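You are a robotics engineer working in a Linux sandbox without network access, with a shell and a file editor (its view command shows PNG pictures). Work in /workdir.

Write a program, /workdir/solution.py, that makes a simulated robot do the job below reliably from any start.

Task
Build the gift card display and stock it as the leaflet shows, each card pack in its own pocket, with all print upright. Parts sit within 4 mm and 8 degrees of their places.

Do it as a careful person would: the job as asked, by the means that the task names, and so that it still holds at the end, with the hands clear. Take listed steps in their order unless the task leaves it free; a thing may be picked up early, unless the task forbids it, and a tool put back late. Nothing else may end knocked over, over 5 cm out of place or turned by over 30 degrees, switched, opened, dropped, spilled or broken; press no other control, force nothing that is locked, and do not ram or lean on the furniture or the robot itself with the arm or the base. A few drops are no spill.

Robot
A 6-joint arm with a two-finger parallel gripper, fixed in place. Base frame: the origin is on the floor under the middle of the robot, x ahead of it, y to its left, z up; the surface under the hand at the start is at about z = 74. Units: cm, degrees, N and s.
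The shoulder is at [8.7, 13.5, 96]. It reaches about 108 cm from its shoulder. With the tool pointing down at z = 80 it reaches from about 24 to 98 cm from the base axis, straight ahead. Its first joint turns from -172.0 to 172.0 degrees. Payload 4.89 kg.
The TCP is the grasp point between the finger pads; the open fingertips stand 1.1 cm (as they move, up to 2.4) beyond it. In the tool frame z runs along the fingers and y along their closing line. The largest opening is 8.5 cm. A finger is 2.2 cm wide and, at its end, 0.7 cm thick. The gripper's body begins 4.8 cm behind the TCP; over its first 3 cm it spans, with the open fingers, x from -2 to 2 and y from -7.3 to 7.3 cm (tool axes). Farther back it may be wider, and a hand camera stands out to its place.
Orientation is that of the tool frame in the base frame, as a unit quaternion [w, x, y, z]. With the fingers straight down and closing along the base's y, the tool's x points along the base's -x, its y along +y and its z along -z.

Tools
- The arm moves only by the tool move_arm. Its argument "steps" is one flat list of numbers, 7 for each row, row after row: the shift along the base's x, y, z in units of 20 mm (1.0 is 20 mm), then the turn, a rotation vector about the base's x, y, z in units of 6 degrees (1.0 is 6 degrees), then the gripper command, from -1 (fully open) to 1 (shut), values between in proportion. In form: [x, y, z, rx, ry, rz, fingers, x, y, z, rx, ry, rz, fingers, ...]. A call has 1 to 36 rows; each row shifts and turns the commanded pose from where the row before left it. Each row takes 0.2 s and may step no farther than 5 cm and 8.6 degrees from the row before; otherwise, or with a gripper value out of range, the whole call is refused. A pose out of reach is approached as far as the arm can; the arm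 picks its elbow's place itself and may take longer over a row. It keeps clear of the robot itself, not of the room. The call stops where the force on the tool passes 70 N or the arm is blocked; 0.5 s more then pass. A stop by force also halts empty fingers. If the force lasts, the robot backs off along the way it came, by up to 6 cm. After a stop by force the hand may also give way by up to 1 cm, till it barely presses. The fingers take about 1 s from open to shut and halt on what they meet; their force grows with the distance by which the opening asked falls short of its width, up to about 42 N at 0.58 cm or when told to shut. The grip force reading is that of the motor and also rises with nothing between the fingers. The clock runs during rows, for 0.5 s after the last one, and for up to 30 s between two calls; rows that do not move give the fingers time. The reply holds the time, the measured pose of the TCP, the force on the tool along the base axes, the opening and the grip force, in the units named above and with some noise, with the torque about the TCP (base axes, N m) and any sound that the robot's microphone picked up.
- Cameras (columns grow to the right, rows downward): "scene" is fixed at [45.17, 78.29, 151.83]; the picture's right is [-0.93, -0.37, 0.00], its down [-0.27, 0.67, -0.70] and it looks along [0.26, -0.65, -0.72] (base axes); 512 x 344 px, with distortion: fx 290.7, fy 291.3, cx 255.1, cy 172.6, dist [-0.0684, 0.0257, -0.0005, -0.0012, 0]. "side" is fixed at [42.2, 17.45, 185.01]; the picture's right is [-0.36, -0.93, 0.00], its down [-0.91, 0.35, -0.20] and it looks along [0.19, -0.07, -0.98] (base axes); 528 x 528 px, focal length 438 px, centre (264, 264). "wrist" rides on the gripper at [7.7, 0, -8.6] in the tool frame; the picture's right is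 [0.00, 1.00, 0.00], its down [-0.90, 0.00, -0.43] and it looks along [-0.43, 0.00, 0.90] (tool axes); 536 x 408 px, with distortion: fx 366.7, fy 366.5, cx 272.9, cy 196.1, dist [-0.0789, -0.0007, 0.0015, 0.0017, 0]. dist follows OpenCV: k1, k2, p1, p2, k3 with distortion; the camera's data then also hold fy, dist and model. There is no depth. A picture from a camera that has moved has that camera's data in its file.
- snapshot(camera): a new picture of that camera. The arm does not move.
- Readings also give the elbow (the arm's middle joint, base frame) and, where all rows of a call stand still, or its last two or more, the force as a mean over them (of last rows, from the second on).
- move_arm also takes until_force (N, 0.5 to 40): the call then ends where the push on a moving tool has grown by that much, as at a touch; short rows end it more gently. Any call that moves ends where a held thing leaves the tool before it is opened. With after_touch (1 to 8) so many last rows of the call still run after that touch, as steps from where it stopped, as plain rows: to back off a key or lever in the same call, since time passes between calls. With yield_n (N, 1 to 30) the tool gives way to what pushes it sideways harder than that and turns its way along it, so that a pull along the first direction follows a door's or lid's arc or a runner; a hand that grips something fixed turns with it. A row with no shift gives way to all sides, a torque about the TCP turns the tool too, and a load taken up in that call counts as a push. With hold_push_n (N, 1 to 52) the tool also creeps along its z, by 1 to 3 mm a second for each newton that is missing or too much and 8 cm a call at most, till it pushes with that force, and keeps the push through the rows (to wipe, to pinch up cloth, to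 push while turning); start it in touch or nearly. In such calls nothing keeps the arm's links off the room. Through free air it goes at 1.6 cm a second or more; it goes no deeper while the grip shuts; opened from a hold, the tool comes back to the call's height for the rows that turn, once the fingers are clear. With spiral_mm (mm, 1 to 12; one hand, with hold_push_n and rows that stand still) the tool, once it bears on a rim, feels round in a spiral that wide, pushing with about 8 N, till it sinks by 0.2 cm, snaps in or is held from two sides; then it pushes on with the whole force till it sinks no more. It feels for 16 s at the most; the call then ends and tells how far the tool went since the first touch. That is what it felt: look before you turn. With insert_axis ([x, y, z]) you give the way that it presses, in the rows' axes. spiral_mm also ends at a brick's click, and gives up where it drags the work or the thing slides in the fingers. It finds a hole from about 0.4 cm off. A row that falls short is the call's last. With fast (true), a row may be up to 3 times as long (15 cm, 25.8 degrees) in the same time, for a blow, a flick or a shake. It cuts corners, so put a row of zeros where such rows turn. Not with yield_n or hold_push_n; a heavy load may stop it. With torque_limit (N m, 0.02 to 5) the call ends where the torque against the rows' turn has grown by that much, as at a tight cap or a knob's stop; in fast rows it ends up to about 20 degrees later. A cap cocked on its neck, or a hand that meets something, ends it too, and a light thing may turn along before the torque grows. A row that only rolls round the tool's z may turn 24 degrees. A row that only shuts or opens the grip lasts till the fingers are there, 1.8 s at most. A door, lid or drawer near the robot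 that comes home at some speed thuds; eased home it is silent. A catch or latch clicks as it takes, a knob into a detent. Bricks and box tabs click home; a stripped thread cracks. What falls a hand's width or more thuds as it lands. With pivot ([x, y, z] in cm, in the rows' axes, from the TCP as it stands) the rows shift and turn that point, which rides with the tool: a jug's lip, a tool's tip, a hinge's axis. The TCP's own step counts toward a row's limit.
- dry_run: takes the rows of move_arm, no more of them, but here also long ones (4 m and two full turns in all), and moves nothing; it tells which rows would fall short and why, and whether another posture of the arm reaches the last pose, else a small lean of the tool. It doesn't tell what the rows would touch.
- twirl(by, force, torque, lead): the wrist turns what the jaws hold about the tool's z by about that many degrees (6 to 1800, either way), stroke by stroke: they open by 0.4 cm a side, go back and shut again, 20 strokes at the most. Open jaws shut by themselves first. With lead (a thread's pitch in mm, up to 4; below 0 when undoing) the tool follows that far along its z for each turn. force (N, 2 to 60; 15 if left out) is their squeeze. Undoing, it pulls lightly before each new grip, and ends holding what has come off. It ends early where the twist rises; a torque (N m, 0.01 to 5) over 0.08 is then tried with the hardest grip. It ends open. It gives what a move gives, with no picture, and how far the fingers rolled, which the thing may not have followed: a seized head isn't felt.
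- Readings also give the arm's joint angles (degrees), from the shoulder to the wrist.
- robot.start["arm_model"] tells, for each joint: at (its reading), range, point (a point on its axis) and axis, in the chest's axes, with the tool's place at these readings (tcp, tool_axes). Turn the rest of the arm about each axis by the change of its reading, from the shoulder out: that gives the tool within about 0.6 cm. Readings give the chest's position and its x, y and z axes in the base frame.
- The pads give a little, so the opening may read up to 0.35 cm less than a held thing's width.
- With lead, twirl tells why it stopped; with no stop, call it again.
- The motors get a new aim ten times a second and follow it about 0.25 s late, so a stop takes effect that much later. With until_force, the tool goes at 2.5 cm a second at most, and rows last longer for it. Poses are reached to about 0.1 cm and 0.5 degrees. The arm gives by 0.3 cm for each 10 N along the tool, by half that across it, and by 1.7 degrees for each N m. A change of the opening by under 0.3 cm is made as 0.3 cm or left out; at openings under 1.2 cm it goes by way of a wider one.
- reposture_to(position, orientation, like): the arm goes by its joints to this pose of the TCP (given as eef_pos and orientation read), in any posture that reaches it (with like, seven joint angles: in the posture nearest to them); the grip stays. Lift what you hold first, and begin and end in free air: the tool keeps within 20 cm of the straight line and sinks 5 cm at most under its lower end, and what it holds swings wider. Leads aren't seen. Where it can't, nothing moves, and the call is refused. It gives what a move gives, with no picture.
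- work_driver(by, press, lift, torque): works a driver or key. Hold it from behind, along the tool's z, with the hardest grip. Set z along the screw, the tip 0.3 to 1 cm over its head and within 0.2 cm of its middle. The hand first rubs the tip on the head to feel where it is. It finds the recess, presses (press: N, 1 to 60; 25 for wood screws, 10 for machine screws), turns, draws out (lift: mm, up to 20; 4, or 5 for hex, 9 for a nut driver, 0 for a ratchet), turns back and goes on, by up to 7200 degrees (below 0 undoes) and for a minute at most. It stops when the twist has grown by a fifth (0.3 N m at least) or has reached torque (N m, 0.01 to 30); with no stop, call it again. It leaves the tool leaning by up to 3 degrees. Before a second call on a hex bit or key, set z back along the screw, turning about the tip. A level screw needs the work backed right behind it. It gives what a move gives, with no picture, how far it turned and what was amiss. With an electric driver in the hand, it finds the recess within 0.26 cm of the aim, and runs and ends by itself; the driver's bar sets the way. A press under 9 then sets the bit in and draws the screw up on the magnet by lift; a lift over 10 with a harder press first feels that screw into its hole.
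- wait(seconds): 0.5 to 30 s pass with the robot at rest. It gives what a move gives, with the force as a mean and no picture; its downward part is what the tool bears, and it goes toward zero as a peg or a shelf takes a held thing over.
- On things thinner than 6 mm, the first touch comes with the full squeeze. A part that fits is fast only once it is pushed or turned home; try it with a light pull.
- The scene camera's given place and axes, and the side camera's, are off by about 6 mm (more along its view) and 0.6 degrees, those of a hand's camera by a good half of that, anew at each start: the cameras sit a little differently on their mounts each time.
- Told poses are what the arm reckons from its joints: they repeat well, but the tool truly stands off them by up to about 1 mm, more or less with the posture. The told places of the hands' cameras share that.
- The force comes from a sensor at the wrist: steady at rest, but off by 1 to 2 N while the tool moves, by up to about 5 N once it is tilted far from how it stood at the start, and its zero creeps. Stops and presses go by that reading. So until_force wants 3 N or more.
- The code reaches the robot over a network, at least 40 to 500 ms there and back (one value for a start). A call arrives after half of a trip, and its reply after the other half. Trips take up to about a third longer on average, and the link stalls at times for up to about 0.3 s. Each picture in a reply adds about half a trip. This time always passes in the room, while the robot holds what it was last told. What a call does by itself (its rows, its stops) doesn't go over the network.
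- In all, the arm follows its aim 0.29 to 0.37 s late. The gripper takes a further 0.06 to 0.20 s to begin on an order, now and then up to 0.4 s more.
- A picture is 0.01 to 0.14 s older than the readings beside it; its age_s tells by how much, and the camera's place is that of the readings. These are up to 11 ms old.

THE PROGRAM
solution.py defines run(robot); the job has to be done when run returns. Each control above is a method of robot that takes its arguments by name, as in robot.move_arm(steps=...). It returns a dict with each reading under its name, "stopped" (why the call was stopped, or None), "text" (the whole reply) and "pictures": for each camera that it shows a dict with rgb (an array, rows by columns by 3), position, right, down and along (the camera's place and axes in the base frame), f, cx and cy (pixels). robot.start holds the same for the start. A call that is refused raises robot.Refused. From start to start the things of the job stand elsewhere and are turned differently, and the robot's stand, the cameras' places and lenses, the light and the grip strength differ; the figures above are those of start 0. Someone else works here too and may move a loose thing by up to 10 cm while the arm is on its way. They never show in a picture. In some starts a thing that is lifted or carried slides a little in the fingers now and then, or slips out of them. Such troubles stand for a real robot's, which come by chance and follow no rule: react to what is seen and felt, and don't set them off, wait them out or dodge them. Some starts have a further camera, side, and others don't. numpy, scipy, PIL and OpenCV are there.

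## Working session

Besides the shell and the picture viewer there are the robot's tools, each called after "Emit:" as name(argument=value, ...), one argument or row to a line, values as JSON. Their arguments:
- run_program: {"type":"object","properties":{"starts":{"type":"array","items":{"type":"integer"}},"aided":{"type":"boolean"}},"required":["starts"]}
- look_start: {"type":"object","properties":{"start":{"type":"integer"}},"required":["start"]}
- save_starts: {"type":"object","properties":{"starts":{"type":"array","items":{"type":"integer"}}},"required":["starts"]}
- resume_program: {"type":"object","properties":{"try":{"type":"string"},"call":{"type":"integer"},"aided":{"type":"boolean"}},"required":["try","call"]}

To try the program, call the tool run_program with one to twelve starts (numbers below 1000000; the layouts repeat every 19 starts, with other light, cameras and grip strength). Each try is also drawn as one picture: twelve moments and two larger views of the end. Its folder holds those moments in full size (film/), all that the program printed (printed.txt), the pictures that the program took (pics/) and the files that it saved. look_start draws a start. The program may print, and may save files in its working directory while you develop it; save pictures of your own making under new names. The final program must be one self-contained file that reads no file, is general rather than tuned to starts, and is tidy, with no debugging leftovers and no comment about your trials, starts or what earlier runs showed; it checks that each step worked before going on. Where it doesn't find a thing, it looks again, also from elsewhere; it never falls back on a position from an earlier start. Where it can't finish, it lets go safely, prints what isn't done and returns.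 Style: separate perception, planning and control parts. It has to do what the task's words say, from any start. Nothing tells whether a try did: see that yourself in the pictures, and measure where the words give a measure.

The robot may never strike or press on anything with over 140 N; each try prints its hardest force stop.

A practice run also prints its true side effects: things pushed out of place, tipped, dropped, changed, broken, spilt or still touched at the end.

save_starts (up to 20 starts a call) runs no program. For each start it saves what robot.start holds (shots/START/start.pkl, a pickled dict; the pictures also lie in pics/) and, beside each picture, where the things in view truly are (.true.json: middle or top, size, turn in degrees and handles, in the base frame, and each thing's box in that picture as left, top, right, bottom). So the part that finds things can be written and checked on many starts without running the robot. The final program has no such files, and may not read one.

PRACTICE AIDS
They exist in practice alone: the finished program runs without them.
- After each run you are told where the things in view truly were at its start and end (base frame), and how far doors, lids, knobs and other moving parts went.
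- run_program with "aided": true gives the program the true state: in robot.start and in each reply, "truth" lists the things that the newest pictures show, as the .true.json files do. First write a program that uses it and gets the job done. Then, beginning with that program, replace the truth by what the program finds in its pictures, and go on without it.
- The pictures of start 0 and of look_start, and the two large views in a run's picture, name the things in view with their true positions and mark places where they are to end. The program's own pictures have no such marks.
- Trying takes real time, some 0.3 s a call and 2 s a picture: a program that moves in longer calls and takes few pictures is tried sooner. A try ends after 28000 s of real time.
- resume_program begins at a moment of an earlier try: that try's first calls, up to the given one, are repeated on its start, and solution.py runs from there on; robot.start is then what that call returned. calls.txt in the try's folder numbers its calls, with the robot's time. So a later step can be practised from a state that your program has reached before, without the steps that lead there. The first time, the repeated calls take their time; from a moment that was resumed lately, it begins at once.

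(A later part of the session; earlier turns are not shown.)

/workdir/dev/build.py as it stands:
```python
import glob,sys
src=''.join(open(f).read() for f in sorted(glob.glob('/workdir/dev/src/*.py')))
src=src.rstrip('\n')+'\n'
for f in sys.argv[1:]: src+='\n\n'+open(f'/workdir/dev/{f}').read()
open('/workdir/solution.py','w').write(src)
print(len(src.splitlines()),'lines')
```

```bash
cd /workdir/dev; cat src/55_scene.py src/80_control.py
```

```text
# ======================================================================================
# Perception: what stands where
# ======================================================================================

PACK_COLOURS = ('red', 'orange', 'green', 'blue', 'purple', 'pink')
FALLS = {SIDE: [(90, 0, 0), (-90, 0, 0)], HEADER: [(90, 0, 0)], STRIP: [(90, 0, 0)],
         SHELF: [(90, 0, 0), (0, 90, 0)], PACK: [(90, 0, 0), (0, 90, 0)]}


def freedom(thing, shift):
    """The spread of a thing's pose if it may be off by this shift: what rests flat on the table stays flat."""
    turn = 5 * shift
    if thing.racked or thing.shape is LEAFLET:
        return shift, shift, 0.1, 2.0, 0.1, turn
    if np.abs(thing.pose[2, :3]).max() > 0.9995 and thing.heights[0] < 0.25:
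        return shift, shift, 0.1, 0.1, 0.1, turn
    return shift, shift, shift / 2, turn, turn, turn


def leanings(thing):
    """The poses of a thing that is propped up along one edge or at one end, and else rests on the table."""
    pitch = np.degrees(2.5 / thing.shape.size[0])
    for way, turn in itertools.product((-1, 1), ((25, 0, 0), (50, 0, 0), (0, pitch, 0), (0, 2 * pitch, 0))):
        tilted = replace(thing, pose=thing.level @ frame(turn=way * np.array(turn)) @ inverse(thing.level) @ thing.pose)
        yield shifted(tilted.pose, -tilted.heights[0] * UP)


class Scene:
    """The things on the table; a thing's pose is None while it isn't known."""

    LIKELY, SURE, BEYOND_DOUBT = 0.72, 0.9, 1.15

    def __init__(self):
        self.camera = WristCamera()
        self.base, self.leaflet = Thing('base', BASE, 'blue'), Thing('leaflet', LEAFLET, 'white')
        self.parts = [Thing('header', HEADER, 'blue'), Thing('strip', STRIP, 'coral')]
        self.parts += [Thing('side', SIDE, 'yellow') for _ in range(2)]
        self.parts += [Thing('shelf', SHELF, 'white') for _ in range(3)]
        self.parts += [Thing(f'{colour} pack', PACK, colour) for colour in PACK_COLOURS]
        self.racks = [Thing('rack', shape, 'white') for shape in (SIDE_RACK, SIGN_RACK)]

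    def known(self, *but):
        return [thing for thing in [self.base, self.leaflet, *self.racks, *self.parts]
                if thing.pose is not None and thing not in but]

    def missing(self):
        return [thing for thing in [self.leaflet, *self.parts] if thing.pose is None]

    def sketch(self, pictures):
        """Places the base and the leaflet by colour alone, as the camera isn't calibrated yet."""
        for thing, pattern in ((self.base, resting_pattern(BASE, 'blue')), (self.leaflet, leaflet_pattern())):
            guesses = Scan(pictures, self.known(thing)).guesses(pattern, 1)
            thing.pose = guesses[0][1] if guesses and guesses[0][0] > 0.55 else None

    def guesses(self, thing, scan, fallen):
        """Poses that the thing may have: standing as it is laid out, or in any way if it may have fallen."""
        if thing.shape is LEAFLET:
            return [pose for _, pose in scan.guesses(leaflet_pattern(), 2)]
        rests = [((0, 0, 0), RACK_FLOOR * (thing.shape in RACKS))]
        if fallen:
            rests += [*itertools.product(FALLS[thing.shape], (0.0, BASE_TOP)), ((0, 0, 0), BASE_TOP)]
        scored = [guess for rest in rests for guess in scan.guesses(resting_pattern(thing.shape, thing.colour, *rest))]
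        scored = sorted(scored, key=lambda guess: -guess[0])[:10]
        poses = [pose for score, pose in scored if score > max(0.25, 0.7 * scored[0][0])]
        if fallen and thing.shape in (SHELF, HEADER):
            poses = [pose @ flip for pose in poses for flip in flips(thing.shape)[::2]]
        if thing.shape is SIDE:
            poses += [other.pose @ frame((0, way * 2 * RACKS[SIDE][1], 0)) for other in self.known(thing)
                      if other.shape is SIDE and other.racked for way in (-1, 1)]
        return poses if thing.last_seen is None else [*poses, thing.last_seen]

    def plausible(self, thing, pictures, others):
        """Whether a thing at this pose is clear of its likes and shows its colour; white tells too little."""
        points = carried(thing.pose, thing.shape.core)
        if any(other.shape.spans(carried(inverse(other.pose), points)).mean() > 0.2
               for other in others if other.colour == thing.colour and other.shape not in (LEAFLET, BASE)):
            return False
        shades = []
        for picture in pictures:
            pixels = picture.project(points)
            seen = picture.shows(pixels) & ~hidden(picture.pose[:3, 3], points, others)
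            shades += list(sampled(likeness(picture, thing.colour), pixels[seen]))
        return thing.colour == 'white' or sum(shades) >= 0.3 * len(shades)

    def best_fit(self, thing, pictures, poses, spread, best=(0.0, None)):
        """The merit and the pose that the best of these guesses comes to, if it beats the best so far."""
        others = self.known(thing)
        for pose in poses:
            trial = replace(thing, pose=pose)
            fit = fit_edges(pictures, [trial], trial.level, spread(trial), others)
            trial.pose = fit.motion @ pose
            if fit.merit > best[0] and fit.expected > 11 and self.plausible(trial, pictures, others):
                best = fit.merit, trial.pose
        return best

    def find(self, thing, pictures, area=TABLE_AREA, fallen=False):
        """Searches the pictures for the thing, and notes its pose if its edges bear it out."""
        poses = self.guesses(thing, Scan(pictures, self.known(thing), area), fallen)
        best = self.best_fit(thing, pictures, poses, lambda trial: freedom(trial, 1.4))
        if fallen and best[0] < self.BEYOND_DOUBT and thing.shape is not LEAFLET:
            leaning = [pose for guess in poses[:4] for pose in leanings(replace(thing, pose=guess))]
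            best = self.best_fit(thing, pictures, leaning, lambda _: (1.2, 1.2, 0.8, 14, 7, 7), (best[0] + 0.05, best[1]))
        thing.pose = best[1] if best[0] > self.LIKELY else None

    def find_missing(self, pictures, area=TABLE_AREA, fallen=False):
        found = self.missing()
        for thing in found:
            self.find(thing, pictures, area, fallen)
        found = [thing for thing in found if thing.pose is not None]
        for rack in self.racks:
            self.find_rack(rack, pictures)
        for part in found:
            self.face_print(part, pictures, either_way_up=abs(part.pose[2, 2]) < 0.7)

    def find_rack(self, rack, pictures):
        """A rack stands between the two parts that it holds, or to one side of a single one."""
        parts = [part for part in self.known() if part.racked and RACKS[part.shape][0] is rack.shape]
        feet = np.reshape([part.pose[:3, 3] for part in parts], (-1, 3))
        if rack.pose is not None and rack.shape.spans(carried(inverse(rack.pose), feet)).all():
            self.refit(rack, pictures, freedom(rack, 0.8))
        elif len(parts) == 2:
            rack.pose = shifted(parts[0].level, (parts[1].pose - parts[0].pose)[:3, 3] / 2)
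            rack.pose[2, 3] = TABLE_HEIGHT
        elif parts:
            poses = [parts[0].level @ frame((0, way * RACKS[parts[0].shape][1], TABLE_HEIGHT - parts[0].middle[2]))
                     for way in (-1, 1)]
            rack.pose = self.best_fit(rack, pictures, poses, lambda trial: freedom(trial, 0.4))[1]

    def refit(self, thing, pictures, spread):
        """Improves a known thing's pose; tells whether the pictures show it about there."""
        fit = fit_edges(pictures, [thing], thing.level, spread, self.known(thing))
        seen = fit.support > 0.5 and fit.weakest > 0.33
        if seen:
            thing.pose = fit.motion @ thing.pose
        return seen

    def forget_moved(self, things, pictures, merit):
        """Drops the poses of the things that the pictures should show, and don't show with this merit."""
        for thing in things:
            fit = fit_edges(pictures, [thing], thing.level, freedom(thing, 0.4), self.known(thing))
            if fit.expected > 8 * len(pictures) and fit.merit < merit:
                thing.forget()

    def find_at(self, part, pictures, place):
        """Looks for a part in its place, or caught higher up and aslant; its pose is None if it isn't there."""
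        def spread(_):
            return 0.3, 0.15, 0.3, 3, 1, 0.6

        best = self.best_fit(part, pictures, [place], spread)
        if best[0] < 1.05:
            caught = [shifted(place, rise * UP) @ frame(turn=(0, pitch, 0)) for rise in np.arange(0.5, 2.6, 0.5)
                      for pitch in np.degrees(np.arange(-2, 3) * min(rise, 1.0) / part.shape.size[0])]
            best = self.best_fit(part, pictures, caught, spread, (best[0] + 0.05, best[1]))
        part.forget()
        part.pose = best[1] if best[0] > self.SURE else None

    def ink(self, part, pose, pictures):
        """How many spots on the upper half of the part's front show print, and how many are seen."""
        length, thickness, height = part.shape.size
        spots = grid(np.linspace(-0.4, 0.4, 40) * length, [-thickness / 2], np.linspace(0.57, 0.9, 8) * height)
        points, counts = carried(pose, spots), np.zeros(2)
        for picture in pictures:
            eye, pixels = picture.pose[:3, 3], picture.project(points)
            if angle_between(eye - pose[:3, 3], -pose[:3, 1]) < 72:
                pixels = pixels[picture.shows(pixels) & ~hidden(eye, points, self.known(part))]
                shades = sampled(picture.rgb, pixels).min(1)
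                if len(shades) > 40:
                    counts += (shades > 1.25 * np.percentile(shades, 25) + 12).sum(), len(shades)
        return counts

    def face_print(self, part, pictures, either_way_up, enough=1.0):
        """Turns the frame of a printed part so that the print is in the upper half of its front.

        It stays as it is if that shows a large enough share of ink. Packs are printed on both faces.
        """
        if part.shape in PRINTED and part.pose is not None:
            count = 4 if either_way_up and part.shape is not HEADER else 2
            poses = [part.pose @ flip for flip in flips(part.shape)[:count]]
            counts = np.array([self.ink(part, pose, pictures) for pose in poses])
            if part.shape is PACK:
                counts = np.repeat(counts[::2] + counts[1::2], 2, axis=0)
            part.pose = poses[np.argmax(np.minimum((counts[:, 0] + 2.4) / (counts[:, 1] + 40), enough))]

    def read_plan(self, pictures):
        """The pack colour of each pocket in the leaflet's plan, by (row, side); None if unclear."""
        pockets = list(itertools.product(range(len(NOTCHES)), (-1, 1)))
        votes = np.zeros((len(pockets), len(PACK_COLOURS)))
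        for number, (row, side) in enumerate(pockets):
            drawn = grid(side * POCKET_X + np.linspace(-3, 3, 9), [SIDE_Y + NOTCHES[row][0]]) * PLAN_SCALE + PLAN_MIDDLE
            points = carried(self.leaflet.pose, np.insert(drawn, 1, -0.2, axis=1))
            seen = 1.0
            for picture in pictures:
                pixels = picture.project(points)
                pixels = pixels[picture.shows(pixels) & ~hidden(picture.pose[:3, 3], points, self.known())]
                votes[number] += [sampled(likeness(picture, colour), pixels).sum() for colour in PACK_COLOURS]
                seen += len(pixels)
            votes[number] /= seen
        rows, columns = linear_sum_assignment(-votes)
        if np.sort(votes[rows, columns])[1] < 0.3:
            return None
        return {pockets[row]: PACK_COLOURS[column] for row, column in zip(rows, columns)}

    def hold_in(self, picture, part, fresh=False, pressed=False):
        """Refits a held part, which may have slid down between the pads; tells whether it is seen.

        Only a fresh grip is fitted across the pads as well: after that they keep it in their plane.
        A part that has been pressed against something may have pivoted, too.
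        """
        pads = picture.tool @ frame((0, 0, fingertip(picture.opening) - 0.8))
        ahead = unit(np.cross(pads[:3, 1], UP))
        pads[:3, 0], pads[:3, 2] = ahead, np.cross(ahead, pads[:3, 1])
        across, lean = (0.15, 0.6) if fresh else (0.02, 0.08)
        still = 0.08 if fresh else 0.02, across, 0.06, lean, 0.2, lean
        slid, pivoted = (0.08, across, 0.3, lean, 0.2, lean), (0.08, across, 0.3, lean, 2.0, lean)
        slides, best = np.arange(0, 2.2, 0.3), (0.0, None)
        straight = [(slide, 0, slid if slide else still) for slide in slides]
        aslant = itertools.product(slides, np.arange(-16, 17, 4), [pivoted])
        for cases, enough in ((straight, np.inf), (aslant, self.BEYOND_DOUBT if pressed else 0.5 * fresh)):
            for slide, pivot, spread in cases if best[0] < enough else ():
                trial = replace(part, pose=pads @ frame((0, 0, -slide), (0, pivot, 0)) @ inverse(pads) @ part.pose)
                fit = fit_edges([picture], [trial], pads, spread, self.known(part))
                doubt = 0.06 * slide + 0.003 * abs(pivot) + {still: 0, slid: 0.07, pivoted: 0.12}[spread]
                merit = fit.merit - doubt * np.clip(30 / (fit.expected + 1), 1, 2)
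                if fit.support > 0.6 and merit > best[0]:
                    best = merit, fit.motion @ trial.pose
        if best[1] is not None:
            part.pose = best[1]
        return best[1] is not None

    def register(self, pictures, display, reach=0.4, guess=None):
        """Shifts the display as a whole to where the pictures show it; False if they show that it is gone."""
        motion = np.eye(4) if guess is None else guess @ inverse(self.base.pose)
        trials = [replace(thing, pose=motion @ thing.pose) for thing in display]
        fit = fit_edges(pictures, trials, trials[0].level, (reach, reach, 0.1, 0.1, 0.1, 2 * reach), self.known(*display))
        in_view = fit.expected > 50
        if in_view and fit.merit > self.LIKELY:
            for thing, trial in zip(display, trials):
                thing.pose = fit.motion @ trial.pose
            return True
        return guess is None and (fit.merit > 0.6 or not in_view)

    def relocate(self, pictures, display):
        """Searches the pictures for a display that has been moved; tells whether it is found."""
        guesses = Scan(pictures, self.known(*display)).guesses(resting_pattern(BASE, 'blue'))
        poses = [pose if pose[:3, 0] @ self.base.pose[:3, 0] > 0 else pose @ HALF_TURN for _, pose in guesses]
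        return any(self.register(pictures, display, 2.0, pose) for pose in poses)


# ======================================================================================
# Control: the arm
# ======================================================================================

class Trouble(Exception):
    """A step didn't go as planned."""


class Arm:
    """Moves the tool through poses, works the fingers and takes pictures."""

    MOST_ROWS, TOUCH = 36, 8

    def __init__(self, robot, kinematics, camera):
        self.robot, self.kinematics, self.camera = robot, kinematics, camera
        self.reading, self.asked = robot.start, FULL_OPENING

    @property
    def tool(self):
        w, x, y, z = self.reading['orientation']
        return frame(self.reading['eef_pos'], Rotation.from_quat([x, y, z, w]).as_rotvec(degrees=True))

    @property
    def opening(self):
        return float(self.reading['width'])

    @property
    def load(self):
        """The force on the tool (N) and the torque about the TCP (N cm), as two rows."""
        return np.array([self.reading['ft_force'], self.reading['ft_torque']], float) * [[1], [100]]

    def run(self, poses, **options):
        """Goes through the poses, a row for each; returns why it stopped, if it did."""
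        fingers = float(np.clip(1 - 2 * self.asked / FULL_OPENING, -1, 1))
        for first in range(0, len(poses), self.MOST_ROWS):
            aim, rows = self.tool, []
            for pose in poses[first:first + self.MOST_ROWS]:
                shift, turn = pose[:3, 3] - aim[:3, 3], turn_of(pose @ inverse(aim))
                excess = max(1.0, np.linalg.norm(shift) / 4.9, np.linalg.norm(turn) / 8.5)
                rows += [*(shift / excess / 2), *(turn / excess / 6), fingers]
                aim = frame(aim[:3, 3] + shift / excess, turn_of(frame(turn=turn / excess) @ aim))
            try:
                self.reading = self.robot.move_arm(steps=[float(value) for value in rows], **options)
            except self.robot.Refused as refusal:
                return f'refused: {refusal}'
            miss = offset(aim, self.tool)
            if self.reading['stopped'] or np.linalg.norm(miss[:3]) > 1.0 or np.linalg.norm(miss[3:]) > 3:
                return self.reading['stopped'] or 'fell short'
        return None

    def eased(self, start, end, shift, turn):
        """Poses from start to end that speed up and slow down gently."""
        span = self.kinematics.span(start, end, shift, turn)
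        if span < 0.005:
            return []
        count = int(np.ceil(span + 2)) if span > 0.5 else 2
        speeds = np.minimum(np.minimum(np.arange(count), np.arange(count)[::-1]) + 1, 3.0)
        return self.kinematics.between(start, end, np.cumsum(speeds) / speeds.sum())

    def follow(self, waypoints, shift=4.0, turn=8.0):
        """Goes straight from waypoint to waypoint; returns why it stopped, if it did."""
        poses, start = [], self.tool
        for waypoint in waypoints:
            leg = self.eased(start, waypoint, shift, turn)
            if poses and len(poses) + len(leg) >= self.MOST_ROWS:
                stopped, poses = self.run(poses), []
                if stopped:
                    return stopped
            poses, start = poses + leg, waypoint
        return self.run(poses + [start])

    def slide(self, shift, step=1.0):
        """Shifts the tool without turning it; returns why it stopped, if it did."""
        return self.follow([shifted(self.tool, shift)], step)

    def feel(self, shift, force, step=0.3):
        """Shifts the tool slowly, or till it touches; returns why it stopped, if it did."""
        count = int(np.linalg.norm(shift) / step) + 1
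        return self.run([shifted(self.tool, shift * (i + 1) / count) for i in range(count)], until_force=force)

    def creep(self, goal):
        """Goes straight to the goal, or till the tool touches; returns why it stopped, if it did."""
        return self.run(self.eased(self.tool, goal, 0.5, 2.0) + [goal], until_force=self.TOUCH)

    def align(self, hold, goal):
        """Brings a frame that rides with the tool to the goal, first its turn and then its place, or till it touches."""
        for attempt in range(5):
            now = self.tool @ hold
            miss = goal[:3, 3] - now[:3, 3]
            if attempt < 3 and np.abs(turn_of(goal @ inverse(now))).max() > 0.33:
                stopped = self.creep(goal @ inverse(hold))
            elif np.linalg.norm(miss[:2]) > 0.05 or abs(miss[2]) > 0.15:
                stopped = self.feel(miss, self.TOUCH, 0.5)
            else:
                break
            if stopped:
                return stopped
        return None

    def grip(self, opening):
        self.asked = opening
        return self.run([self.tool] * 2)

    def picture(self):
        picture = Picture(self.robot.snapshot(camera='wrist')['pictures']['wrist'], self.camera, self.opening)
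        self.camera.note_mount(inverse(self.tool) @ picture.told)
        return picture
```

```bash
cd /workdir/dev; cat src/50_finder.py src/60_kinematics.py
```

```text
# ======================================================================================
# Perception: finding things by their colour
# ======================================================================================

HUES = {'red': (2, 9), 'coral': (13, 8), 'orange': (21, 9), 'yellow': (38, 11), 'green': (133, 30),
        'blue': (224, 20), 'purple': (271, 22), 'pink': (334, 16)}
TABLE_AREA = ((16.0, 122.0), (-76.0, 70.0))


def balanced(picture):
    """Hue, saturation and value of the picture, with the grey table as the unit of colour."""
    if 'grey' not in picture.cache:
        pixels = picture.project(grid(np.arange(30, 100, 1.0), np.arange(-60, 55, 1.0), [TABLE_HEIGHT]))
        colours = sampled(picture.rgb, pixels[picture.shows(pixels)])
        greys = colours[colours.min(1) > 0.72 * colours.max(1)]
        if len(greys) < 50:
            greys = picture.rgb[picture.free() > 0]
        dull = greys[greys.sum(1) <= np.percentile(greys.sum(1), 85)]
        picture.cache['grey'] = np.maximum(np.median(dull, axis=0), 1).astype(np.float32)
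    return cv2.cvtColor(picture.rgb / picture.cache['grey'], cv2.COLOR_RGB2HSV)


def likeness(picture, colour):
    """How much each pixel looks like the colour, from 0 to 1."""
    if colour not in picture.cache:
        hue, saturation, value = np.moveaxis(balanced(picture), 2, 0)
        if colour == 'white':
            image = np.clip((value - 1.15) / 0.4, 0, 1) * np.clip((0.3 - saturation) / 0.1, 0, 1)
            size = 2 * int(1.3 * picture.focal[0] / max(picture.pose[2, 3] - TABLE_HEIGHT, 12)) + 1
            image = cv2.morphologyEx(image, cv2.MORPH_CLOSE, cv2.getStructuringElement(cv2.MORPH_ELLIPSE, (size, size)))
        else:
            middle, width = HUES[colour]
            image = np.exp(-(wrapped(hue - middle) / width) ** 4) * np.clip((saturation - 0.15) / 0.15, 0, 1)
            image = cv2.morphologyEx(image * (value > 0.2), cv2.MORPH_CLOSE, np.ones((5, 5)))
        picture.cache[colour] = (255 * image).astype(np.uint8)
    return picture.cache[colour] * np.float32(1 / 255)


def blind_depths(picture, colour, known):
    """For each pixel, the depth behind which the known things leave nothing to learn of the colour."""
    small = (picture.height // 4, picture.width // 4)
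    points = picture.rays(grid(np.arange(small[0]), np.arange(small[1]))[:, ::-1] * 4 + 1.5)
    depths = np.full(len(points), 1e3, np.float32)
    for thing in known:
        met = entries(picture.pose[:3, 3], points, thing)
        alike = thing.colour == colour or thing.shape is LEAFLET
        depths = np.minimum(depths, np.where(alike & np.isfinite(met), 0, met + 1).astype(np.float32))
    depths = cv2.erode(depths.reshape(small), np.ones((3, 3)))
    return cv2.resize(depths, (picture.width, picture.height), interpolation=cv2.INTER_NEAREST) * picture.free()


@dataclass
class Pattern:
    """A pose of rest over the table's origin, and the probes that tell it.

    A probe is a colour, a height, spots in x and y, and a weight: below 0 where the colour must be absent.
    """
    rest: np.ndarray
    probes: list
    symmetric: bool


@lru_cache(maxsize=None)
def resting_pattern(shape, colour, tilt=(0, 0, 0), raised=0.0):
    rest = shifted(shape.rest(tilt), raised * UP)
    size = np.abs(rest[:3, :3]) @ shape.size
    tall, reach = size[2], size[:2] / 2 + 1.6
    spots = grid(*(np.arange(-extent // 0.25, extent // 0.25 + 1) * 0.25 for extent in reach))
    heights = np.linspace(raised + tall - 0.2, max(raised + 0.3, 2.3 * bool(raised)), 1 if tall < 3.5 else 4)
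    random, probes = np.random.default_rng(0), []
    for height in np.roll(heights, len(heights) // 2):
        gaps = shape.gaps(carried(inverse(rest), np.column_stack([spots, np.full(len(spots), height)])))
        for chosen, weight in ((gaps < 0.16, 1.0), ((gaps > 0.7) & (gaps < 1.5), -0.6)):
            probes.append((colour, height, random.permutation(spots[chosen])[:90], weight / len(heights)))
    return Pattern(rest, probes, shape is not SIDE)


def leaflet_pattern():
    """The leaflet's blue drawings, the white paper between them and the bare table at its foot."""
    rows = [('white', 5.0, [(-19, -15), (-4, 4), (16, 19)], 0.3), ('blue', 5.0, [(-19, -15), (-4, 4), (16, 19)], -0.2),
            ('blue', 7.3, [(6, 14)], 0.2), ('blue', 1.6, [(6, 14)], 0.2), ('blue', 21.4, [(-18, -12.5)], 0.15),
            ('white', 11.0, [(11, 19)], 0.15), ('white', 5.0, [(-24, -22), (22, 24)], -0.2)]
    probes = [('white', 0.0, grid(np.arange(-20, 20.0), [-2.5, -1.5]), -0.2)]
    for colour, rise, stretches, weight in reversed(rows):
        points = carried(LEAFLET_REST, grid(np.concatenate([np.arange(*part, 0.5) for part in stretches]), [0], [rise]))
        probes.insert(0, (colour, points[0, 2], points[:, :2], weight))
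    return Pattern(LEAFLET_REST, probes, False)


class Scan:
    """How likely a colour is at each spot over the table, by what all the pictures show there."""

    CELL, MARGIN = 0.5, 70

    def __init__(self, pictures, known, area=TABLE_AREA):
        self.pictures, self.known = pictures, known
        self.xs, self.ys = (np.arange(low, high, self.CELL) for low, high in area)
        self.blind, self.layers = {}, {}

    def layer(self, colour, height):
        if colour not in self.blind:
            self.blind[colour] = [blind_depths(picture, colour, self.known) for picture in self.pictures]
        if (colour, height) not in self.layers:
            points = np.stack(np.broadcast_arrays(self.xs[:, None], self.ys, TABLE_HEIGHT + height), -1)
            total, count = np.full(points.shape[:2], 0.05), 0.25
            for picture, blind in zip(self.pictures, self.blind[colour]):
                pixels = picture.project(points)
                seen = sampled(blind, pixels) > np.maximum((points - picture.pose[:3, 3]) @ picture.pose[:3, 2], 1)
                total, count = total + seen * sampled(likeness(picture, colour), pixels), count + seen
            self.layers[colour, height] = np.pad((total / count).astype(np.float32), self.MARGIN)
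        return self.layers[colour, height]

    def guesses(self, pattern, count=4):
        """The best (score, pose) pairs for the pattern, placed anywhere and turned in any way."""
        margin, first = self.MARGIN, self.layer(*pattern.probes[0][:2])
        likely = cv2.dilate(first, np.ones((11, 11) if pattern.rest is LEAFLET_REST else (5, 5))) > 0.4
        cells = np.flatnonzero(np.pad(likely[margin:-margin, margin:-margin], margin))
        cells = cells[::1 + len(cells) // 6000]
        yaws, stride = np.arange(-180, 180, 5), first.shape[1]
        scores = np.zeros((len(yaws), len(cells)), np.float32)
        for colour, height, spots, weight in pattern.probes:
            layer = self.layer(colour, height).ravel()
            for row, yaw in enumerate(yaws):
                steps = np.rint(spots @ frame(turn=yaw * UP)[:2, :2].T / self.CELL).astype(int) @ (stride, 1)
                scores[row] += weight * layer[cells[:, None] + steps].mean(1)
        places = np.column_stack([self.xs[cells // stride - margin], self.ys[cells % stride - margin]])
        found = []
        while len(found) < count and scores.size and scores.max() > 0.12:
            row, cell = np.unravel_index(scores.argmax(), scores.shape)
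            pose = frame((*places[cell], TABLE_HEIGHT), yaws[row] * UP) @ pattern.rest
            found.append((float(scores[row, cell]), pose))
            turned = np.abs(wrapped(yaws - yaws[row]))
            alike = (np.minimum(turned, 180 - turned) if pattern.symmetric else turned) < 12
            scores[np.ix_(alike, np.linalg.norm(places - places[cell], axis=1) < 2.0)] = 0
        return found


# ======================================================================================
# Planning: reach, clearance and routes
# ======================================================================================

class Kinematics:
    """The arm's joints for a tool pose, in the elbow-up posture that it starts in."""

    CLEAR_OF_ITSELF = np.array([(-90, 165), (-90, 107), (11, 156), (-60, 250), (16, 146), (-172, 172)])

    def __init__(self, start):
        model = start['arm_model']
        joints = [i for i, axis in enumerate(model['axis']) if np.linalg.norm(axis) > 0.5]
        points = np.array(model['point'], float)[joints] + start['chest position']
        across = np.array(model['axis'][joints[1]], float)
        tcp, along = np.array(model['tcp']) + start['chest position'], np.array(model['tool_axes'][2])
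        self.hand = (tcp - points[4]) @ along
        wrist = tcp - self.hand * along
        self.origin = np.array([points[0, 0], points[0, 1], points[1, 2]])
        self.aside = (wrist - self.origin) @ across
        self.upper, self.fore, self.link = (np.linalg.norm(np.cross(end - start, across)) for start, end in
                                            ((points[1], points[2]), (points[2], points[3]), (points[3], wrist)))
        ranges = np.array(model['range'], float)[joints]
        self.limits = np.clip(self.CLEAR_OF_ITSELF, ranges[:, :1] + 3, ranges[:, 1:] - 3)

    def posture(self, tool):
        """Joint angles and spheres that fill the links, or None where the pose is out of reach."""
        along = tool[:3, 2]
        wrist = tool[:3, 3] - self.hand * along - self.origin
        radius = np.hypot(wrist[0], wrist[1])
        if radius < self.aside + 8:
            return None
        heading = np.arctan2(wrist[1], wrist[0]) - np.arcsin(self.aside / radius)
        ahead = np.array([np.cos(heading), np.sin(heading), 0])
        across = np.array([-ahead[1], ahead[0], 0])
        forward, rise = along @ ahead, along[2]
        link = unit(forward * UP - rise * ahead)
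        fore_end = wrist - self.link * link - self.aside * across
        cosine = (fore_end @ fore_end - self.upper ** 2 - self.fore ** 2) / (2 * self.upper * self.fore)
        if abs(cosine) > 1 or abs(along @ across) > 0.96:
            return None
        bend = np.arccos(cosine)
        lean = np.arctan2(fore_end @ ahead, fore_end[2]) - np.arctan2(self.fore * np.sin(bend),
                                                                      self.upper + self.fore * cosine)
        angles = np.degrees([heading, lean, bend, lean + bend + np.pi / 2 - np.arctan2(link @ ahead, link[2]),
                             np.arccos(along @ across), np.arctan2(tool[:3, 1] @ link, -tool[:3, 0] @ link)])
        if (angles < self.limits[:, 0]).any() or (angles > self.limits[:, 1]).any():
            return None
        elbow = self.upper * (np.sin(lean) * ahead + np.cos(lean) * UP)
        side = self.aside * across
        centres = np.vstack([np.linspace(elbow / 2, elbow, 5) + side, np.linspace(elbow, fore_end, 9),
                             np.linspace(fore_end + side / 2, fore_end + side, 2), [wrist - 5 * link, wrist]])
        return angles, np.hstack([centres + self.origin, np.full((len(centres), 1), 6.2)])

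    def reaches(self, *tools, spare=0.0):
        """Whether the arm gets to all these poses with so many degrees to spare in each joint."""
        postures = map(self.posture, tools)
        return all(posture and np.abs(self.limits.T - posture[0]).min() >= spare for posture in postures)

    def attitude(self, tool):
        """The tool's tilt from straight down, and its spin counted as the wrist would wind it."""
        axis = np.cross(-UP, tool[:3, 2])
        tilt = unit(axis) * angle_between(-UP, tool[:3, 2])
        level = frame(turn=-tilt) @ tool @ POINTING_DOWN
        spin = np.degrees(np.arctan2(level[1, 0], level[0, 0]))
        posture = self.posture(tool)
        unwound = posture[0][0] - posture[0][5] if posture else np.degrees(np.arctan2(tool[1, 3], tool[0, 3]))
        return np.append(tilt, unwound + wrapped(spin - unwound))

    def between(self, start, end, shares):
        """Poses along the straight way from one pose to another."""
        first, last = self.attitude(start), self.attitude(end)
        poses = []
        for share in shares:
            attitude = first + share * (last - first)
            place = start[:3, 3] + share * (end[:3, 3] - start[:3, 3])
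            poses.append(frame(place, attitude[:3]) @ frame(turn=attitude[3] * UP) @ POINTING_DOWN)
        return poses

    def span(self, start, end, shift, turn):
        """How many steps of this shift and turn lie between two poses."""
        change = self.attitude(end) - self.attitude(start)
        return max(np.linalg.norm(end[:3, 3] - start[:3, 3]) / shift,
                   (np.linalg.norm(change[:3]) + abs(change[3])) / turn)


def placed(pose, spheres):
    return np.hstack([carried(pose, spheres[:, :3]), spheres[:, 3:]])


def skin_spheres(shape, pose):
    return np.hstack([carried(pose, shape.skin), np.zeros((len(shape.skin), 1))])


def clearance(spheres, things, enough=6.0):
    """The least distance from the spheres to the things, capped at what is enough."""
    least = enough
    for thing in things:
        shape = thing.shape
        local = carried(inverse(thing.pose), spheres[:, :3])
        rough = np.linalg.norm(np.maximum(np.abs(local - shape.middle) - shape.size / 2, 0), axis=1)
        near = rough - spheres[:, 3] < least
        if near.any():
            least = min(least, (shape.gaps(local[near]) - spheres[near, 3]).min())
    return least


def lowest(spheres):
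    return (spheres[:, 2] - spheres[:, 3]).min()


class Router:
    """Finds ways for the hand, and what it holds, that keep clear of the known things."""

    HEADROOM, MARGIN = 7.0, 3.0

    def __init__(self, kinematics):
        self.kinematics = kinematics

    def room(self, tools, body, things, headroom=0.0):
        """The least clearance of arm and body over these poses; far below zero if out of reach."""
        postures = [self.kinematics.posture(tool) for tool in tools]
        if any(posture is None for posture in postures):
            return -99.0
        if len(tools) > 1 and np.abs(np.diff([angles for angles, _ in postures], axis=0)).max() > 60:
            return -99.0
        spheres = np.vstack([placed(tool, body) for tool in tools] + [links for _, links in postures])
        return min(clearance(spheres, things), lowest(spheres) - TABLE_HEIGHT - headroom)

    def room_along(self, start, end, body, things, headroom=0.0):
        count = int(self.kinematics.span(start, end, 1.5, 7.0)) + 2
        return self.room(self.kinematics.between(start, end, np.linspace(0, 1, count)), body, things, headroom)

    def raised(self, tool, body, level, pull=0.0, lean=0.0):
        """The pose that has the body's lowest point at the level, leaning and drawn toward the robot."""
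        inward = unit((self.kinematics.origin - tool[:3, 3]) * (1, 1, 0))
        high = frame(tool[:3, 3], lean * np.cross(UP, inward)) @ shifted(tool, -tool[:3, 3])
        high = shifted(high, UP * max(0.0, level - lowest(placed(high, body))))
        drawn = (shifted(high, distance * inward) for distance in np.arange(pull, pull + 30, 1.5))
        return next(filter(self.kinematics.reaches, drawn), None)

    def way_up(self, tool, body, things, level, pull, need):
        """A pose at the level that the tool can go straight to with the room that it needs, or None."""
        highs = (self.raised(tool, body, level, pull + more, lean) for more in (0, 8) for lean in (0, 18, 36))
        return next((high for high in highs
                     if high is not None and self.room_along(tool, high, body, things) > need), None)

    def route(self, start, goal, body, things):
        """Waypoints up from the start, across and down to the goal, or None."""
        if not self.kinematics.reaches(goal):
            return None
        needs = [min(1.0, self.room([tool], body, things) - 0.1) for tool in (start, goal)]
        if self.kinematics.span(start, goal, 6, 25) < 1 and self.room_along(start, goal, body, things) > min(needs):
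            return [goal]
        best = 1.2, None
        for pull, rise in itertools.product((0, 12), (0.1, 3, 6, 9, 12, 15, 19, 24)):
            level = TABLE_HEIGHT + self.HEADROOM + rise
            first = self.way_up(start, body, things, level, pull, needs[0])
            last = None if first is None else self.way_up(goal, body, things, level, pull, needs[1])
            room = 0 if last is None else self.room_along(first, last, body, things, self.HEADROOM - 4)
            if room > best[0]:
                best = room, [first, last, goal]
            if room > self.MARGIN:
                break
        return best[1]


def viewpoint(target, distance, heading, slant):
    """The tool pose whose camera sees the target along the heading, at a slant from straight down."""
    tool = frame(turn=heading * UP) @ frame(turn=(0, 25.5 - slant, 0)) @ POINTING_DOWN
    camera = tool @ CAMERA_MOUNT
    return shifted(tool, np.asarray(target) - distance * camera[:3, 2] - camera[:3, 3])
```

```bash
cd /workdir/dev; cat src/40_edges.py; cat f_log.py
```

```text
# ======================================================================================
# Perception: pictures, and fitting shapes to their edges
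# ======================================================================================

@dataclass(eq=False)
class Thing:
    name: str
    shape: Shape
    colour: str
    pose: np.ndarray = None
    last_seen: np.ndarray = None

    def forget(self):
        if self.pose is not None:
            self.pose, self.last_seen = None, self.pose

    @property
    def middle(self):
        return carried(self.pose, self.shape.middle)

    @property
    def level(self):
        """An upright frame in the thing's middle, turned as its length lies, or its height if it is on end."""
        return frame(self.middle, heading_of(self.pose[:3, 0 if abs(self.pose[2, 0]) < 0.9 else 2]) * UP)

    @property
    def heights(self):
        """How high over the table its lowest and its highest point are."""
        levels = carried(self.pose, self.shape.skin)[:, 2] - TABLE_HEIGHT
        return levels.min(), levels.max()

    @property
    def racked(self):
        return self.shape in RACKS and self.pose[2, 2] > 0.99 and abs(self.pose[2, 3] - TABLE_HEIGHT - RACK_FLOOR) < 0.4


class WristCamera:
    """The camera's told place on the tool, and how it truly sits as against that."""

    def __init__(self):
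        self.mount, self.sightings = CAMERA_MOUNT, 0
        self.error, self.calibrated = np.eye(4), False

    def note_mount(self, mount):
        self.sightings += 1
        self.mount = nudged(self.mount, offset(self.mount, mount) / self.sightings)


class Picture:
    def __init__(self, data, camera, opening):
        self.camera, self.opening = camera, round(float(opening), 1)
        self.rgb = np.asarray(data['rgb'], np.uint8)
        self.height, self.width = self.rgb.shape[:2]
        axes = np.array([data['right'], data['down'], data['along']], float).T
        self.told = frame(data['position'], Rotation.from_matrix(axes).as_rotvec(degrees=True))
        self.focal = np.array([data['f'], data.get('fy', data['f'])])
        self.centre = np.array([data['cx'], data['cy']])
        self.distortion = data.get('dist', np.zeros(5))
        smooth = cv2.GaussianBlur(self.rgb.astype(np.float32), (0, 0), 0.6)
        self.slopes = [cv2.Scharr(smooth, cv2.CV_32F, *order).astype(np.int16) for order in ((1, 0), (0, 1))]
        self.grain = float(np.median(np.linalg.norm(self.slopes[0], axis=2))) + 10
        self.cache = {}

    @property
    def pose(self):
        return self.told @ self.camera.error

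    @property
    def tool(self):
        return self.told @ inverse(self.camera.mount)

    def project(self, points):
        """Pixels of points in the base frame; those out of the lens's field land far outside."""
        local = carried(inverse(self.pose), points)
        x, y = (local[..., i] / np.maximum(local[..., 2], 1e-3) for i in (0, 1))
        square = np.minimum(x * x + y * y, 1.6)
        k1, k2, p1, p2, k3 = self.distortion
        gain = 1 + square * (k1 + square * (k2 + square * k3))
        near = square < 1.6
        column = x * gain + near * (2 * p1 * x * y + p2 * (square + 2 * x * x))
        row = y * gain + near * (p1 * (square + 2 * y * y) + 2 * p2 * x * y)
        return np.clip(np.stack([column, row], -1) * self.focal + self.centre, -9999, 9999)

    def rays(self, pixels):
        """The points that lie 1 cm deep along the pixels' lines of sight."""
        lens = np.array([[self.focal[0], 0, self.centre[0]], [0, self.focal[1], self.centre[1]], [0, 0, 1]])
        flat = cv2.undistortPoints(pixels[:, None].astype(float), lens, np.array(self.distortion, float))[:, 0]
        return carried(self.pose, np.column_stack([flat, np.ones(len(flat))]))

    def free(self):
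        """1 where the hand doesn't cover the picture."""
        key = ('free', self.camera.calibrated)
        if key not in self.cache:
            mask = np.ones((self.height, self.width), np.uint8)
            spheres = hand_spheres(self.opening)
            centres = carried(self.tool, spheres[:, :3])
            depths = carried(inverse(self.pose), centres)[:, 2]
            slack = 0.17 if self.camera.calibrated else 0.5
            for pixel, depth, sphere in zip(self.project(centres), depths, spheres):
                if sphere[3] < 1 and depth > 4:
                    radius = self.focal[0] * (1.15 * sphere[3] + slack) / depth
                    cv2.circle(mask, tuple(int(v) for v in pixel), int(radius), 0, -1)
            self.cache[key] = mask
        return self.cache[key]

    def shows(self, pixels, border=4):
        inside = (pixels > border).all(-1) & (pixels < (self.width - border, self.height - border)).all(-1)
        return inside & (sampled(self.free(), pixels) > 0)


def sampled(image, pixels):
    """The image's values at an array of pixels, 0 outside."""
    pixels = np.asarray(pixels, np.float32)
    rows = pixels.reshape(len(pixels), int(np.prod(pixels.shape[1:-1])), 2)
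    if not len(rows):
        return np.zeros(pixels.shape[:-1] + image.shape[2:], np.float32)
    values = cv2.remap(image, rows, None, cv2.INTER_LINEAR)
    return values.reshape(pixels.shape[:-1] + image.shape[2:]).astype(np.float32)


def entries(eye, points, thing):
    """At what share of the way from the eye to each point the thing is met; inf if it is missed."""
    back = inverse(thing.pose)
    origin = carried(back, eye)
    rays = carried(back, points) - origin
    rays[np.abs(rays) < 1e-9] = 1e-9

    def met(low, high, ways):
        first, second = (low + 0.03 - origin) / ways, (high - 0.03 - origin) / ways
        entry, leave = np.minimum(first, second).max(1), np.maximum(first, second).min(1)
        return np.where((entry < leave) & (leave > 0), entry, np.inf)

    shares = met(thing.shape.low, thing.shape.high, rays)
    near = np.isfinite(shares)
    if near.any() and len(thing.shape.boxes) > 1:
        shares[near] = np.min([met(low, high, rays[near]) for low, high in thing.shape.boxes], axis=0)
    return shares


def hidden(eye, points, things):
    """Which of the points one of the things hides from the eye."""
    covered = np.zeros(len(points), bool)
    for thing in things:
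        covered |= entries(eye, points, thing) < 1
    return covered


class EdgeSight:
    """The edge points of a thing that one picture should show, and the contrast across each."""

    STEP = 0.5

    def __init__(self, picture, thing, others, reach, anchor):
        shape, pose = thing.shape, thing.pose
        points = carried(pose, shape.points)
        pixels = picture.project(points)
        tangents = picture.project(points + 0.02 * shape.directions @ pose[:3, :3].T) - pixels
        local = carried(inverse(picture.pose), points)
        scale = picture.focal[0] / np.maximum(local[:, 2], 1e-3)
        keep = picture.shows(pixels) & (np.linalg.norm(tangents, axis=1) > 0.02 * 0.15 * scale)
        keep[keep] = ~hidden(picture.pose[:3, 3], points[keep], [thing, *others])
        points, local, pixels, tangents = points[keep], local[keep], pixels[keep], unit(tangents[keep])
        normals = tangents @ np.array([[0, 1], [-1, 0]])
        pull = np.stack([((picture.project(points + 0.01 * axis) - pixels) * normals).sum(1) / 0.01
                         for axis in np.eye(3)], 1)
        in_anchor, in_camera = pull @ anchor[:3, :3], pull @ picture.pose[:3, :3]
        self.by_pose = np.hstack([in_anchor, np.radians(np.cross(carried(inverse(anchor), points), in_anchor))])
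        self.by_camera = -np.hstack([in_camera, np.radians(np.cross(local, in_camera))])
        self.pixels, self.normals, self.numbers = pixels, normals, shape.edge_numbers[keep]
        self.outer = self._outer(picture, thing, local[:, 2], pull, points)
        self.weights = self._weights(tangents)
        self.across = np.arange(-reach, reach + self.STEP / 2, self.STEP)
        self.contrast = self._contrast(picture, tangents)

    @staticmethod
    def _outer(picture, thing, depths, pull, points):
        """Which points lie on the outline, with the background on one side."""
        eye = picture.pose[:3, 3]
        aside = pull / (pull * pull).sum(1, keepdims=True)
        met = [hidden(eye, eye + 3 * (points + 1.5 * side * aside - eye), [thing]) for side in (-1, 1)]
        return met[0] != met[1]

    def _weights(self, tangents):
        """Points of one edge count as a few; inner edges that crowd another count little."""
        gaps = self.pixels[None] - self.pixels[:, None]
        beside = np.abs((gaps * self.normals[:, None]).sum(2)) < 3
        along = np.abs((gaps * tangents[:, None]).sum(2)) < 14
        rival = (np.abs(tangents @ tangents.T) > 0.95) & (self.numbers[None] != self.numbers[:, None])
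        crowded = (beside & along & rival).any(1) & ~self.outer
        counts = np.bincount(self.numbers, minlength=1)[self.numbers]
        return np.where(crowded, 0.03, 1.0) * np.minimum(1, 2.5 / np.sqrt(counts))

    def _contrast(self, picture, tangents):
        spots = self.pixels[:, None] + self.across[None, :, None] * self.normals[:, None]
        slope_x, slope_y = (sum(sampled(slope, spots + tap * tangents[:, None]) for tap in (-2, -1, 0, 1, 2)) / 5
                            for slope in picture.slopes)
        normal, tangent = (((slope_x * way[:, None, :1] + slope_y * way[:, None, 1:]) ** 2).sum(2)
                           for way in (self.normals, tangents))
        return np.sqrt(np.maximum(normal - tangent, 0)) * picture.shows(spots) / picture.grain

    def nearest_edges(self, reach):
        """For each point, the pixels to the picture's best edge nearby, and that edge's contrast."""
        before, at, after = self.contrast[:, :-2], self.contrast[:, 1:-1], self.contrast[:, 2:]
        places = self.across[1:-1]
        merit = np.where((at > before) & (at >= after), np.sqrt(at), 0) * np.exp(-(places / reach) ** 2)
        rows, best = np.arange(len(at)), merit.argmax(1)
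        before, at, after = before[rows, best], at[rows, best], after[rows, best]
        fraction = 0.5 * (before - after) / np.minimum(before - 2 * at + after, -1e-6)
        return places[best] + self.STEP * np.clip(fraction, -1, 1), np.where(merit[rows, best] > 0, at, 0)


@dataclass
class Fit:
    """How things must move to match the pictures, and the share of their edges that then agrees.

    The weakest share is that of the edges which pin the things down along one level axis.
    """
    motion: np.ndarray
    support: float = 0.0
    weakest: float = 0.0
    expected: float = 0.0

    @property
    def merit(self):
        return self.support + 0.5 * self.weakest


def search_edges(sights, spread):
    """The step within the spread that lays the most points on edges."""
    contrast = np.vstack([sight.contrast for sight in sights]).astype(np.float32)
    weights = np.concatenate([sight.weights for sight in sights])
    used = np.flatnonzero(weights > 0.1)
    used = used[::max(1, len(used) // 300)]
    if len(used) < 6:
        return np.zeros(6)
    strength = contrast[used] / (contrast[used] + 4)
    moves = (np.vstack([sight.by_pose for sight in sights])[used] / EdgeSight.STEP).astype(np.float32)
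    weights, width = weights[used] / weights[used].sum(), strength.shape[1]
    random = np.random.default_rng(0)
    trials = random.uniform(-1, 1, (3000, 6)) * random.uniform(0.3, 1, (3000, 1)) * spread
    trials[0] = 0
    for blur, kept, scatter in ((2.0, 30, 0.12), (1.2, 12, 0.05), (0.7, 5, 0.02), (0.4, 1, 0)):
        soft = cv2.GaussianBlur(cv2.dilate(strength, np.ones((1, 2 * round(blur) + 1))), (0, 1), 2 * blur)
        columns = np.clip(np.rint(trials.astype(np.float32) @ moves.T).astype(int) + width // 2, 0, width - 1)
        scores = soft[np.arange(len(used)), columns] @ weights - 0.015 * ((trials / spread) ** 2).sum(1)
        best = trials[np.argsort(-scores)[:kept]]
        around = np.repeat(best, 1200 // kept, 0)
        trials = np.vstack([best, around + scatter * spread * random.normal(size=around.shape)])
    return best[0]


def edge_equations(sights, reach):
    """Pixel misses of all edge points, how far each is to be trusted and how well it agrees, and their weights."""
    misses, contrast = (np.concatenate(parts) for parts in zip(*(s.nearest_edges(reach) for s in sights)))
    weights = np.concatenate([sight.weights for sight in sights])
    trust = weights * contrast ** 2 / (contrast ** 2 + 16) / (1 + (2.5 * misses / reach) ** 2) ** 2 / 0.5 ** 2
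    agreement = np.exp(-(misses / 1.2) ** 4) * contrast ** 4 / (contrast ** 4 + 2.5 ** 4)
    return misses, trust, agreement, weights


def fit_edges(pictures, things, anchor, spread, others=()):
    """Fits things that move as one; their poses are good to the spread, a shift and a turn in the anchor's axes."""
    spread, total = np.asarray(spread, float), np.zeros(6)

    def sights(reach):
        moved = nudged(anchor, total)
        trials = [replace(thing, pose=moved @ inverse(anchor) @ thing.pose) for thing in things]
        return [EdgeSight(picture, trial, [*others, *(other for other in trials if other is not trial)], reach, moved)
                for picture in pictures for trial in trials]

    glimpses = sights(1)
    counts = np.reshape([len(sight.pixels) for sight in glimpses], (len(pictures), -1)).sum(1)
    pictures = [picture for picture, count in zip(pictures, counts) if count > 5]
    if not pictures:
        return Fit(np.eye(4))
    moves = np.vstack([sight.by_pose for sight in glimpses]) * spread
    reach = int(np.clip(np.percentile(np.linalg.norm(moves, axis=1), 90), 3, 70)) + 3
    for share in (1, 0.3) if reach > 16 else (1,):
        total += search_edges(sights(int(share * reach)), share * spread)
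    for reach in (3.0, 2.0, 1.5, 1.5):
        current = sights(4)
        misses, trust, agreement, weights = edge_equations(current, reach)
        slopes = np.vstack([sight.by_pose for sight in current])
        knowledge = slopes.T @ (slopes * trust[:, None]) + np.diag(4 / spread ** 2)
        total += np.linalg.solve(knowledge, slopes.T @ (trust * misses) - 4 * total / spread ** 2)
    pinning = weights[:, None] * unit(slopes[:, :3])[:, :2] ** 2
    support, weakest = weights @ agreement / (weights.sum() + 2), (agreement @ pinning + 0.7) / (pinning.sum(0) + 1)
    return Fit(nudged(anchor, total) @ inverse(anchor), support, weakest.min(), weights.sum())


def calibrate(camera, pictures, base):
    """Finds how the camera sits and where the base stands from views all round it."""
    choices = []
    for pose in (base.pose, base.pose @ HALF_TURN):
        fits = [fit_edges([picture], [replace(base, pose=pose)], pose, (1.5, 1.5, 1.2, 1, 1, 4)) for picture in pictures]
        views = [(picture, fit.motion @ pose) for picture, fit in zip(pictures, fits) if fit.support > 0.45]
        choices.append((sum(fit.support * fit.expected for fit in fits), pose, views))
    _, base.pose, views = max(choices, key=lambda choice: choice[0])
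    if len(views) < 4:
        return False
    spread, total = np.array([0.5] * 6 + [1.0, 1.0, 0.3, 0.03, 0.03, 3.0]), np.zeros(12)
    for reach in (None, 3.0, 2.0, 1.5, 1.5):
        if reach is None:
            sights = [EdgeSight(picture, replace(base, pose=pose), [], 1, pose) for picture, pose in views]
            misses = np.concatenate([sight.by_pose @ offset(base.pose, pose) for sight, (_, pose) in zip(sights, views)])
            trust = np.concatenate([sight.weights for sight in sights])
        else:
            sights = [EdgeSight(picture, base, [], 4, base.pose) for picture, _ in views]
            misses, trust, agreement, weights = edge_equations(sights, reach)
        slopes = np.vstack([np.hstack([sight.by_camera, sight.by_pose]) for sight in sights])
        knowledge = slopes.T @ (slopes * trust[:, None]) + np.diag(1 / spread ** 2)
        step = np.linalg.solve(knowledge, slopes.T @ (trust * misses) - total / spread ** 2)
        total += step
        camera.error, base.pose = nudged(camera.error, step[:6]), nudged(base.pose, step[6:])
    camera.calibrated = np.average(agreement, weights=weights) > 0.5
    return camera.calibrated


import pickle,time,traceback,builtins
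_L=[]; _T0=time.time(); _CALLS=[]; _LOGF=open('log.txt','w'); _EV=[]
np.set_printoptions(precision=2,suppress=True,linewidth=200)
_PK=open('rec.pkl','wb')
def _dump(x): pickle.dump(x,_PK); _PK.flush()
def _log(*a): builtins.print(*a,file=_LOGF,flush=True)
def print(*a):
    _log('PRINT',*a); _EV.append(' '.join(map(str,a)))
class _Rec:
    def __init__(s,r): s.r=r; s.start=r.start; s.Refused=r.Refused; s.n=0; s.truth=None; s.np=0
    def __getattr__(s,name):
        def call(**k):
            out=getattr(s.r,name)(**k); s.n+=1; _dump(('call',name,k,{a:b for a,b in out.items() if a!='pictures'}))
            if out.get('truth'): s.truth=out['truth']
            if name=='snapshot': s.np+=1; _log(f'  #{s.n} snap {s.np-1}')
            else: _log(f"  #{s.n} {name} {len(k.get('steps',[]))//7}r {k.get('until_force','')} t={out['time']} p={out['eef_pos']} F={out['ft_force']} T={out['ft_torque']} w={out['width']} g={out['gripper_force']}",out['stopped'] or '',*[l for l in out['text'].split('\n') if 'sound' in l or 'heard' in l])
            return out
        return call
def _wrap(cls,name,after):
    f=getattr(cls,name)
    def g(self,*a,**k):
        t=time.process_time()
        try: r=f(self,*a,**k)
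        except Trouble as e: _log(f'{name} TROUBLE {e}'); raise
        m=after(self,r,*a,**k)
        if m: _log(f'{name}: {m} ({time.process_time()-t:.1f}s)')
        return r
    setattr(cls,name,g)
_fe=fit_edges; _FITS=[]; _LAST=[]
def fit_edges(pictures,things,anchor,spread,others=()):
    f=_fe(pictures,things,anchor,spread,others); _LAST.append(f); return f
def _best():
    f=max(_LAST,key=lambda f:f.merit,default=None); n=len(_LAST); _LAST.clear()
    return f'sup {f.support:.2f} weak {f.weakest:.2f} of {f.expected:.0f} n{n}' if f else ''
def _clear(cls,name):
    f=getattr(cls,name)
    def g(self,*a,**k):
        _LAST.clear(); self._was={t:t.pose for t in self.known()}; return f(self,*a,**k)
    setattr(cls,name,g)
def _note(s,kind,t):
    _dump(('fit',_REC.n,kind,t.name,None if t.pose is None else t.pose.copy(),[(o.name,o.pose.copy()) for o in s.known(t)],s.camera.error,s.camera.mount,s._was.get(t)))
    if t.pose is None: return 'NONE'
    return offset(s._was[t],t.pose) if t in s._was else f'at {t.middle} up {t.pose[2,:3]}'
for _n in('refit','hold_in','register','find','find_at'): _clear(Scene,_n)
_wrap(Scene,'refit',lambda s,r,t,*a:f'{t.name} {r} {_note(s,"refit",t)} {_best()}')
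_wrap(Scene,'hold_in',lambda s,r,p,t,*a,**k:f'{t.name} {r} {_note(s,"hold",t)} {_best()}')
_wrap(Scene,'register',lambda s,r,*a,**k:f'{r} {_note(s,"register",s.base)} {_best()}')
_wrap(Scene,'find',lambda s,r,t,*a:f'{t.name} {_note(s,"find",t)} {_best()}')
_wrap(Scene,'face_print',lambda s,r,t,*a,**k:f'{t.name} up {t.pose[2,:3]}' if _REC.n>30 and t.pose is not None and t.shape in PRINTED and t.pose[2,2]<0.9 else None)
_wrap(Scene,'find_at',lambda s,r,t,p,place:f'== {t.name} {_note(s,"at",t) is None or ""} {None if t.pose is None else offset(place,t.pose)} {_best()}')
_wrap(Planner,'plan',lambda s,r,*a:(f'{r.part.name} -> {r.seat.name} tilt {angle_between(r.pick.grasp.tool(r.part.pose)[:3,2],-UP):.0f} tips {offset(POINTING_DOWN,r.pick.grasp.tips)} roll {r.pick.roll} open {r.pick.opening:.1f} back {r.pick.back} lift {r.pick.lift:.1f}' if r else 'NONE'))
_wrap(Router,'route',lambda s,r,*a:'NONE' if r is None else None)
_wrap(Job,'plan_drop',lambda s,r,*a:f'hover {r.hover:.1f} rel {r.release:.1f} open {r.opening:.1f} back {r.back}')
_wrap(Job,'take',lambda s,r,*a:f'hold {offset(POINTING_DOWN,s.hand.hold)}')
_wrap(Job,'put',lambda s,r,*a:'ok')
_wrap(Job,'measure',lambda s,r,seat,**k:f'part-seat {offset(seat.pose,s.hand.part.pose if s.hand.part.pose[:3,0]@seat.pose[:3,0]>0 else s.hand.part.pose@HALF_TURN)}')
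_run=run
def run(robot):
    global _REC
    _REC=_Rec(robot); _dump(('start',{a:b for a,b in robot.start.items() if a!='pictures'}))
    try: _run(_REC)
    except Exception: _log(traceback.format_exc()); _EV.append(traceback.format_exc()[-300:])
    finally:
        builtins.print(len(_EV)-1,'troubles;',_EV[-1][:300])
```

```bash
cd /workdir/dev; cp -r src src_v6; OMP_NUM_THREADS=1 python build.py f_log.py; tail -3 /workdir/solution.py; awk 'length>120{print FILENAME": "FNR": "length}' src/*.py; nproc
```

```text
2046 lines
    except Exception: _log(traceback.format_exc()); _EV.append(traceback.format_exc()[-300:])
    finally:
        builtins.print(len(_EV)-1,'troubles;',_EV[-1][:300])
src/40_edges.py: 295: 121
src/40_edges.py: 305: 121
src/55_scene.py: 102: 122
src/55_scene.py: 234: 122
src/80_control.py: 86: 121
2
```

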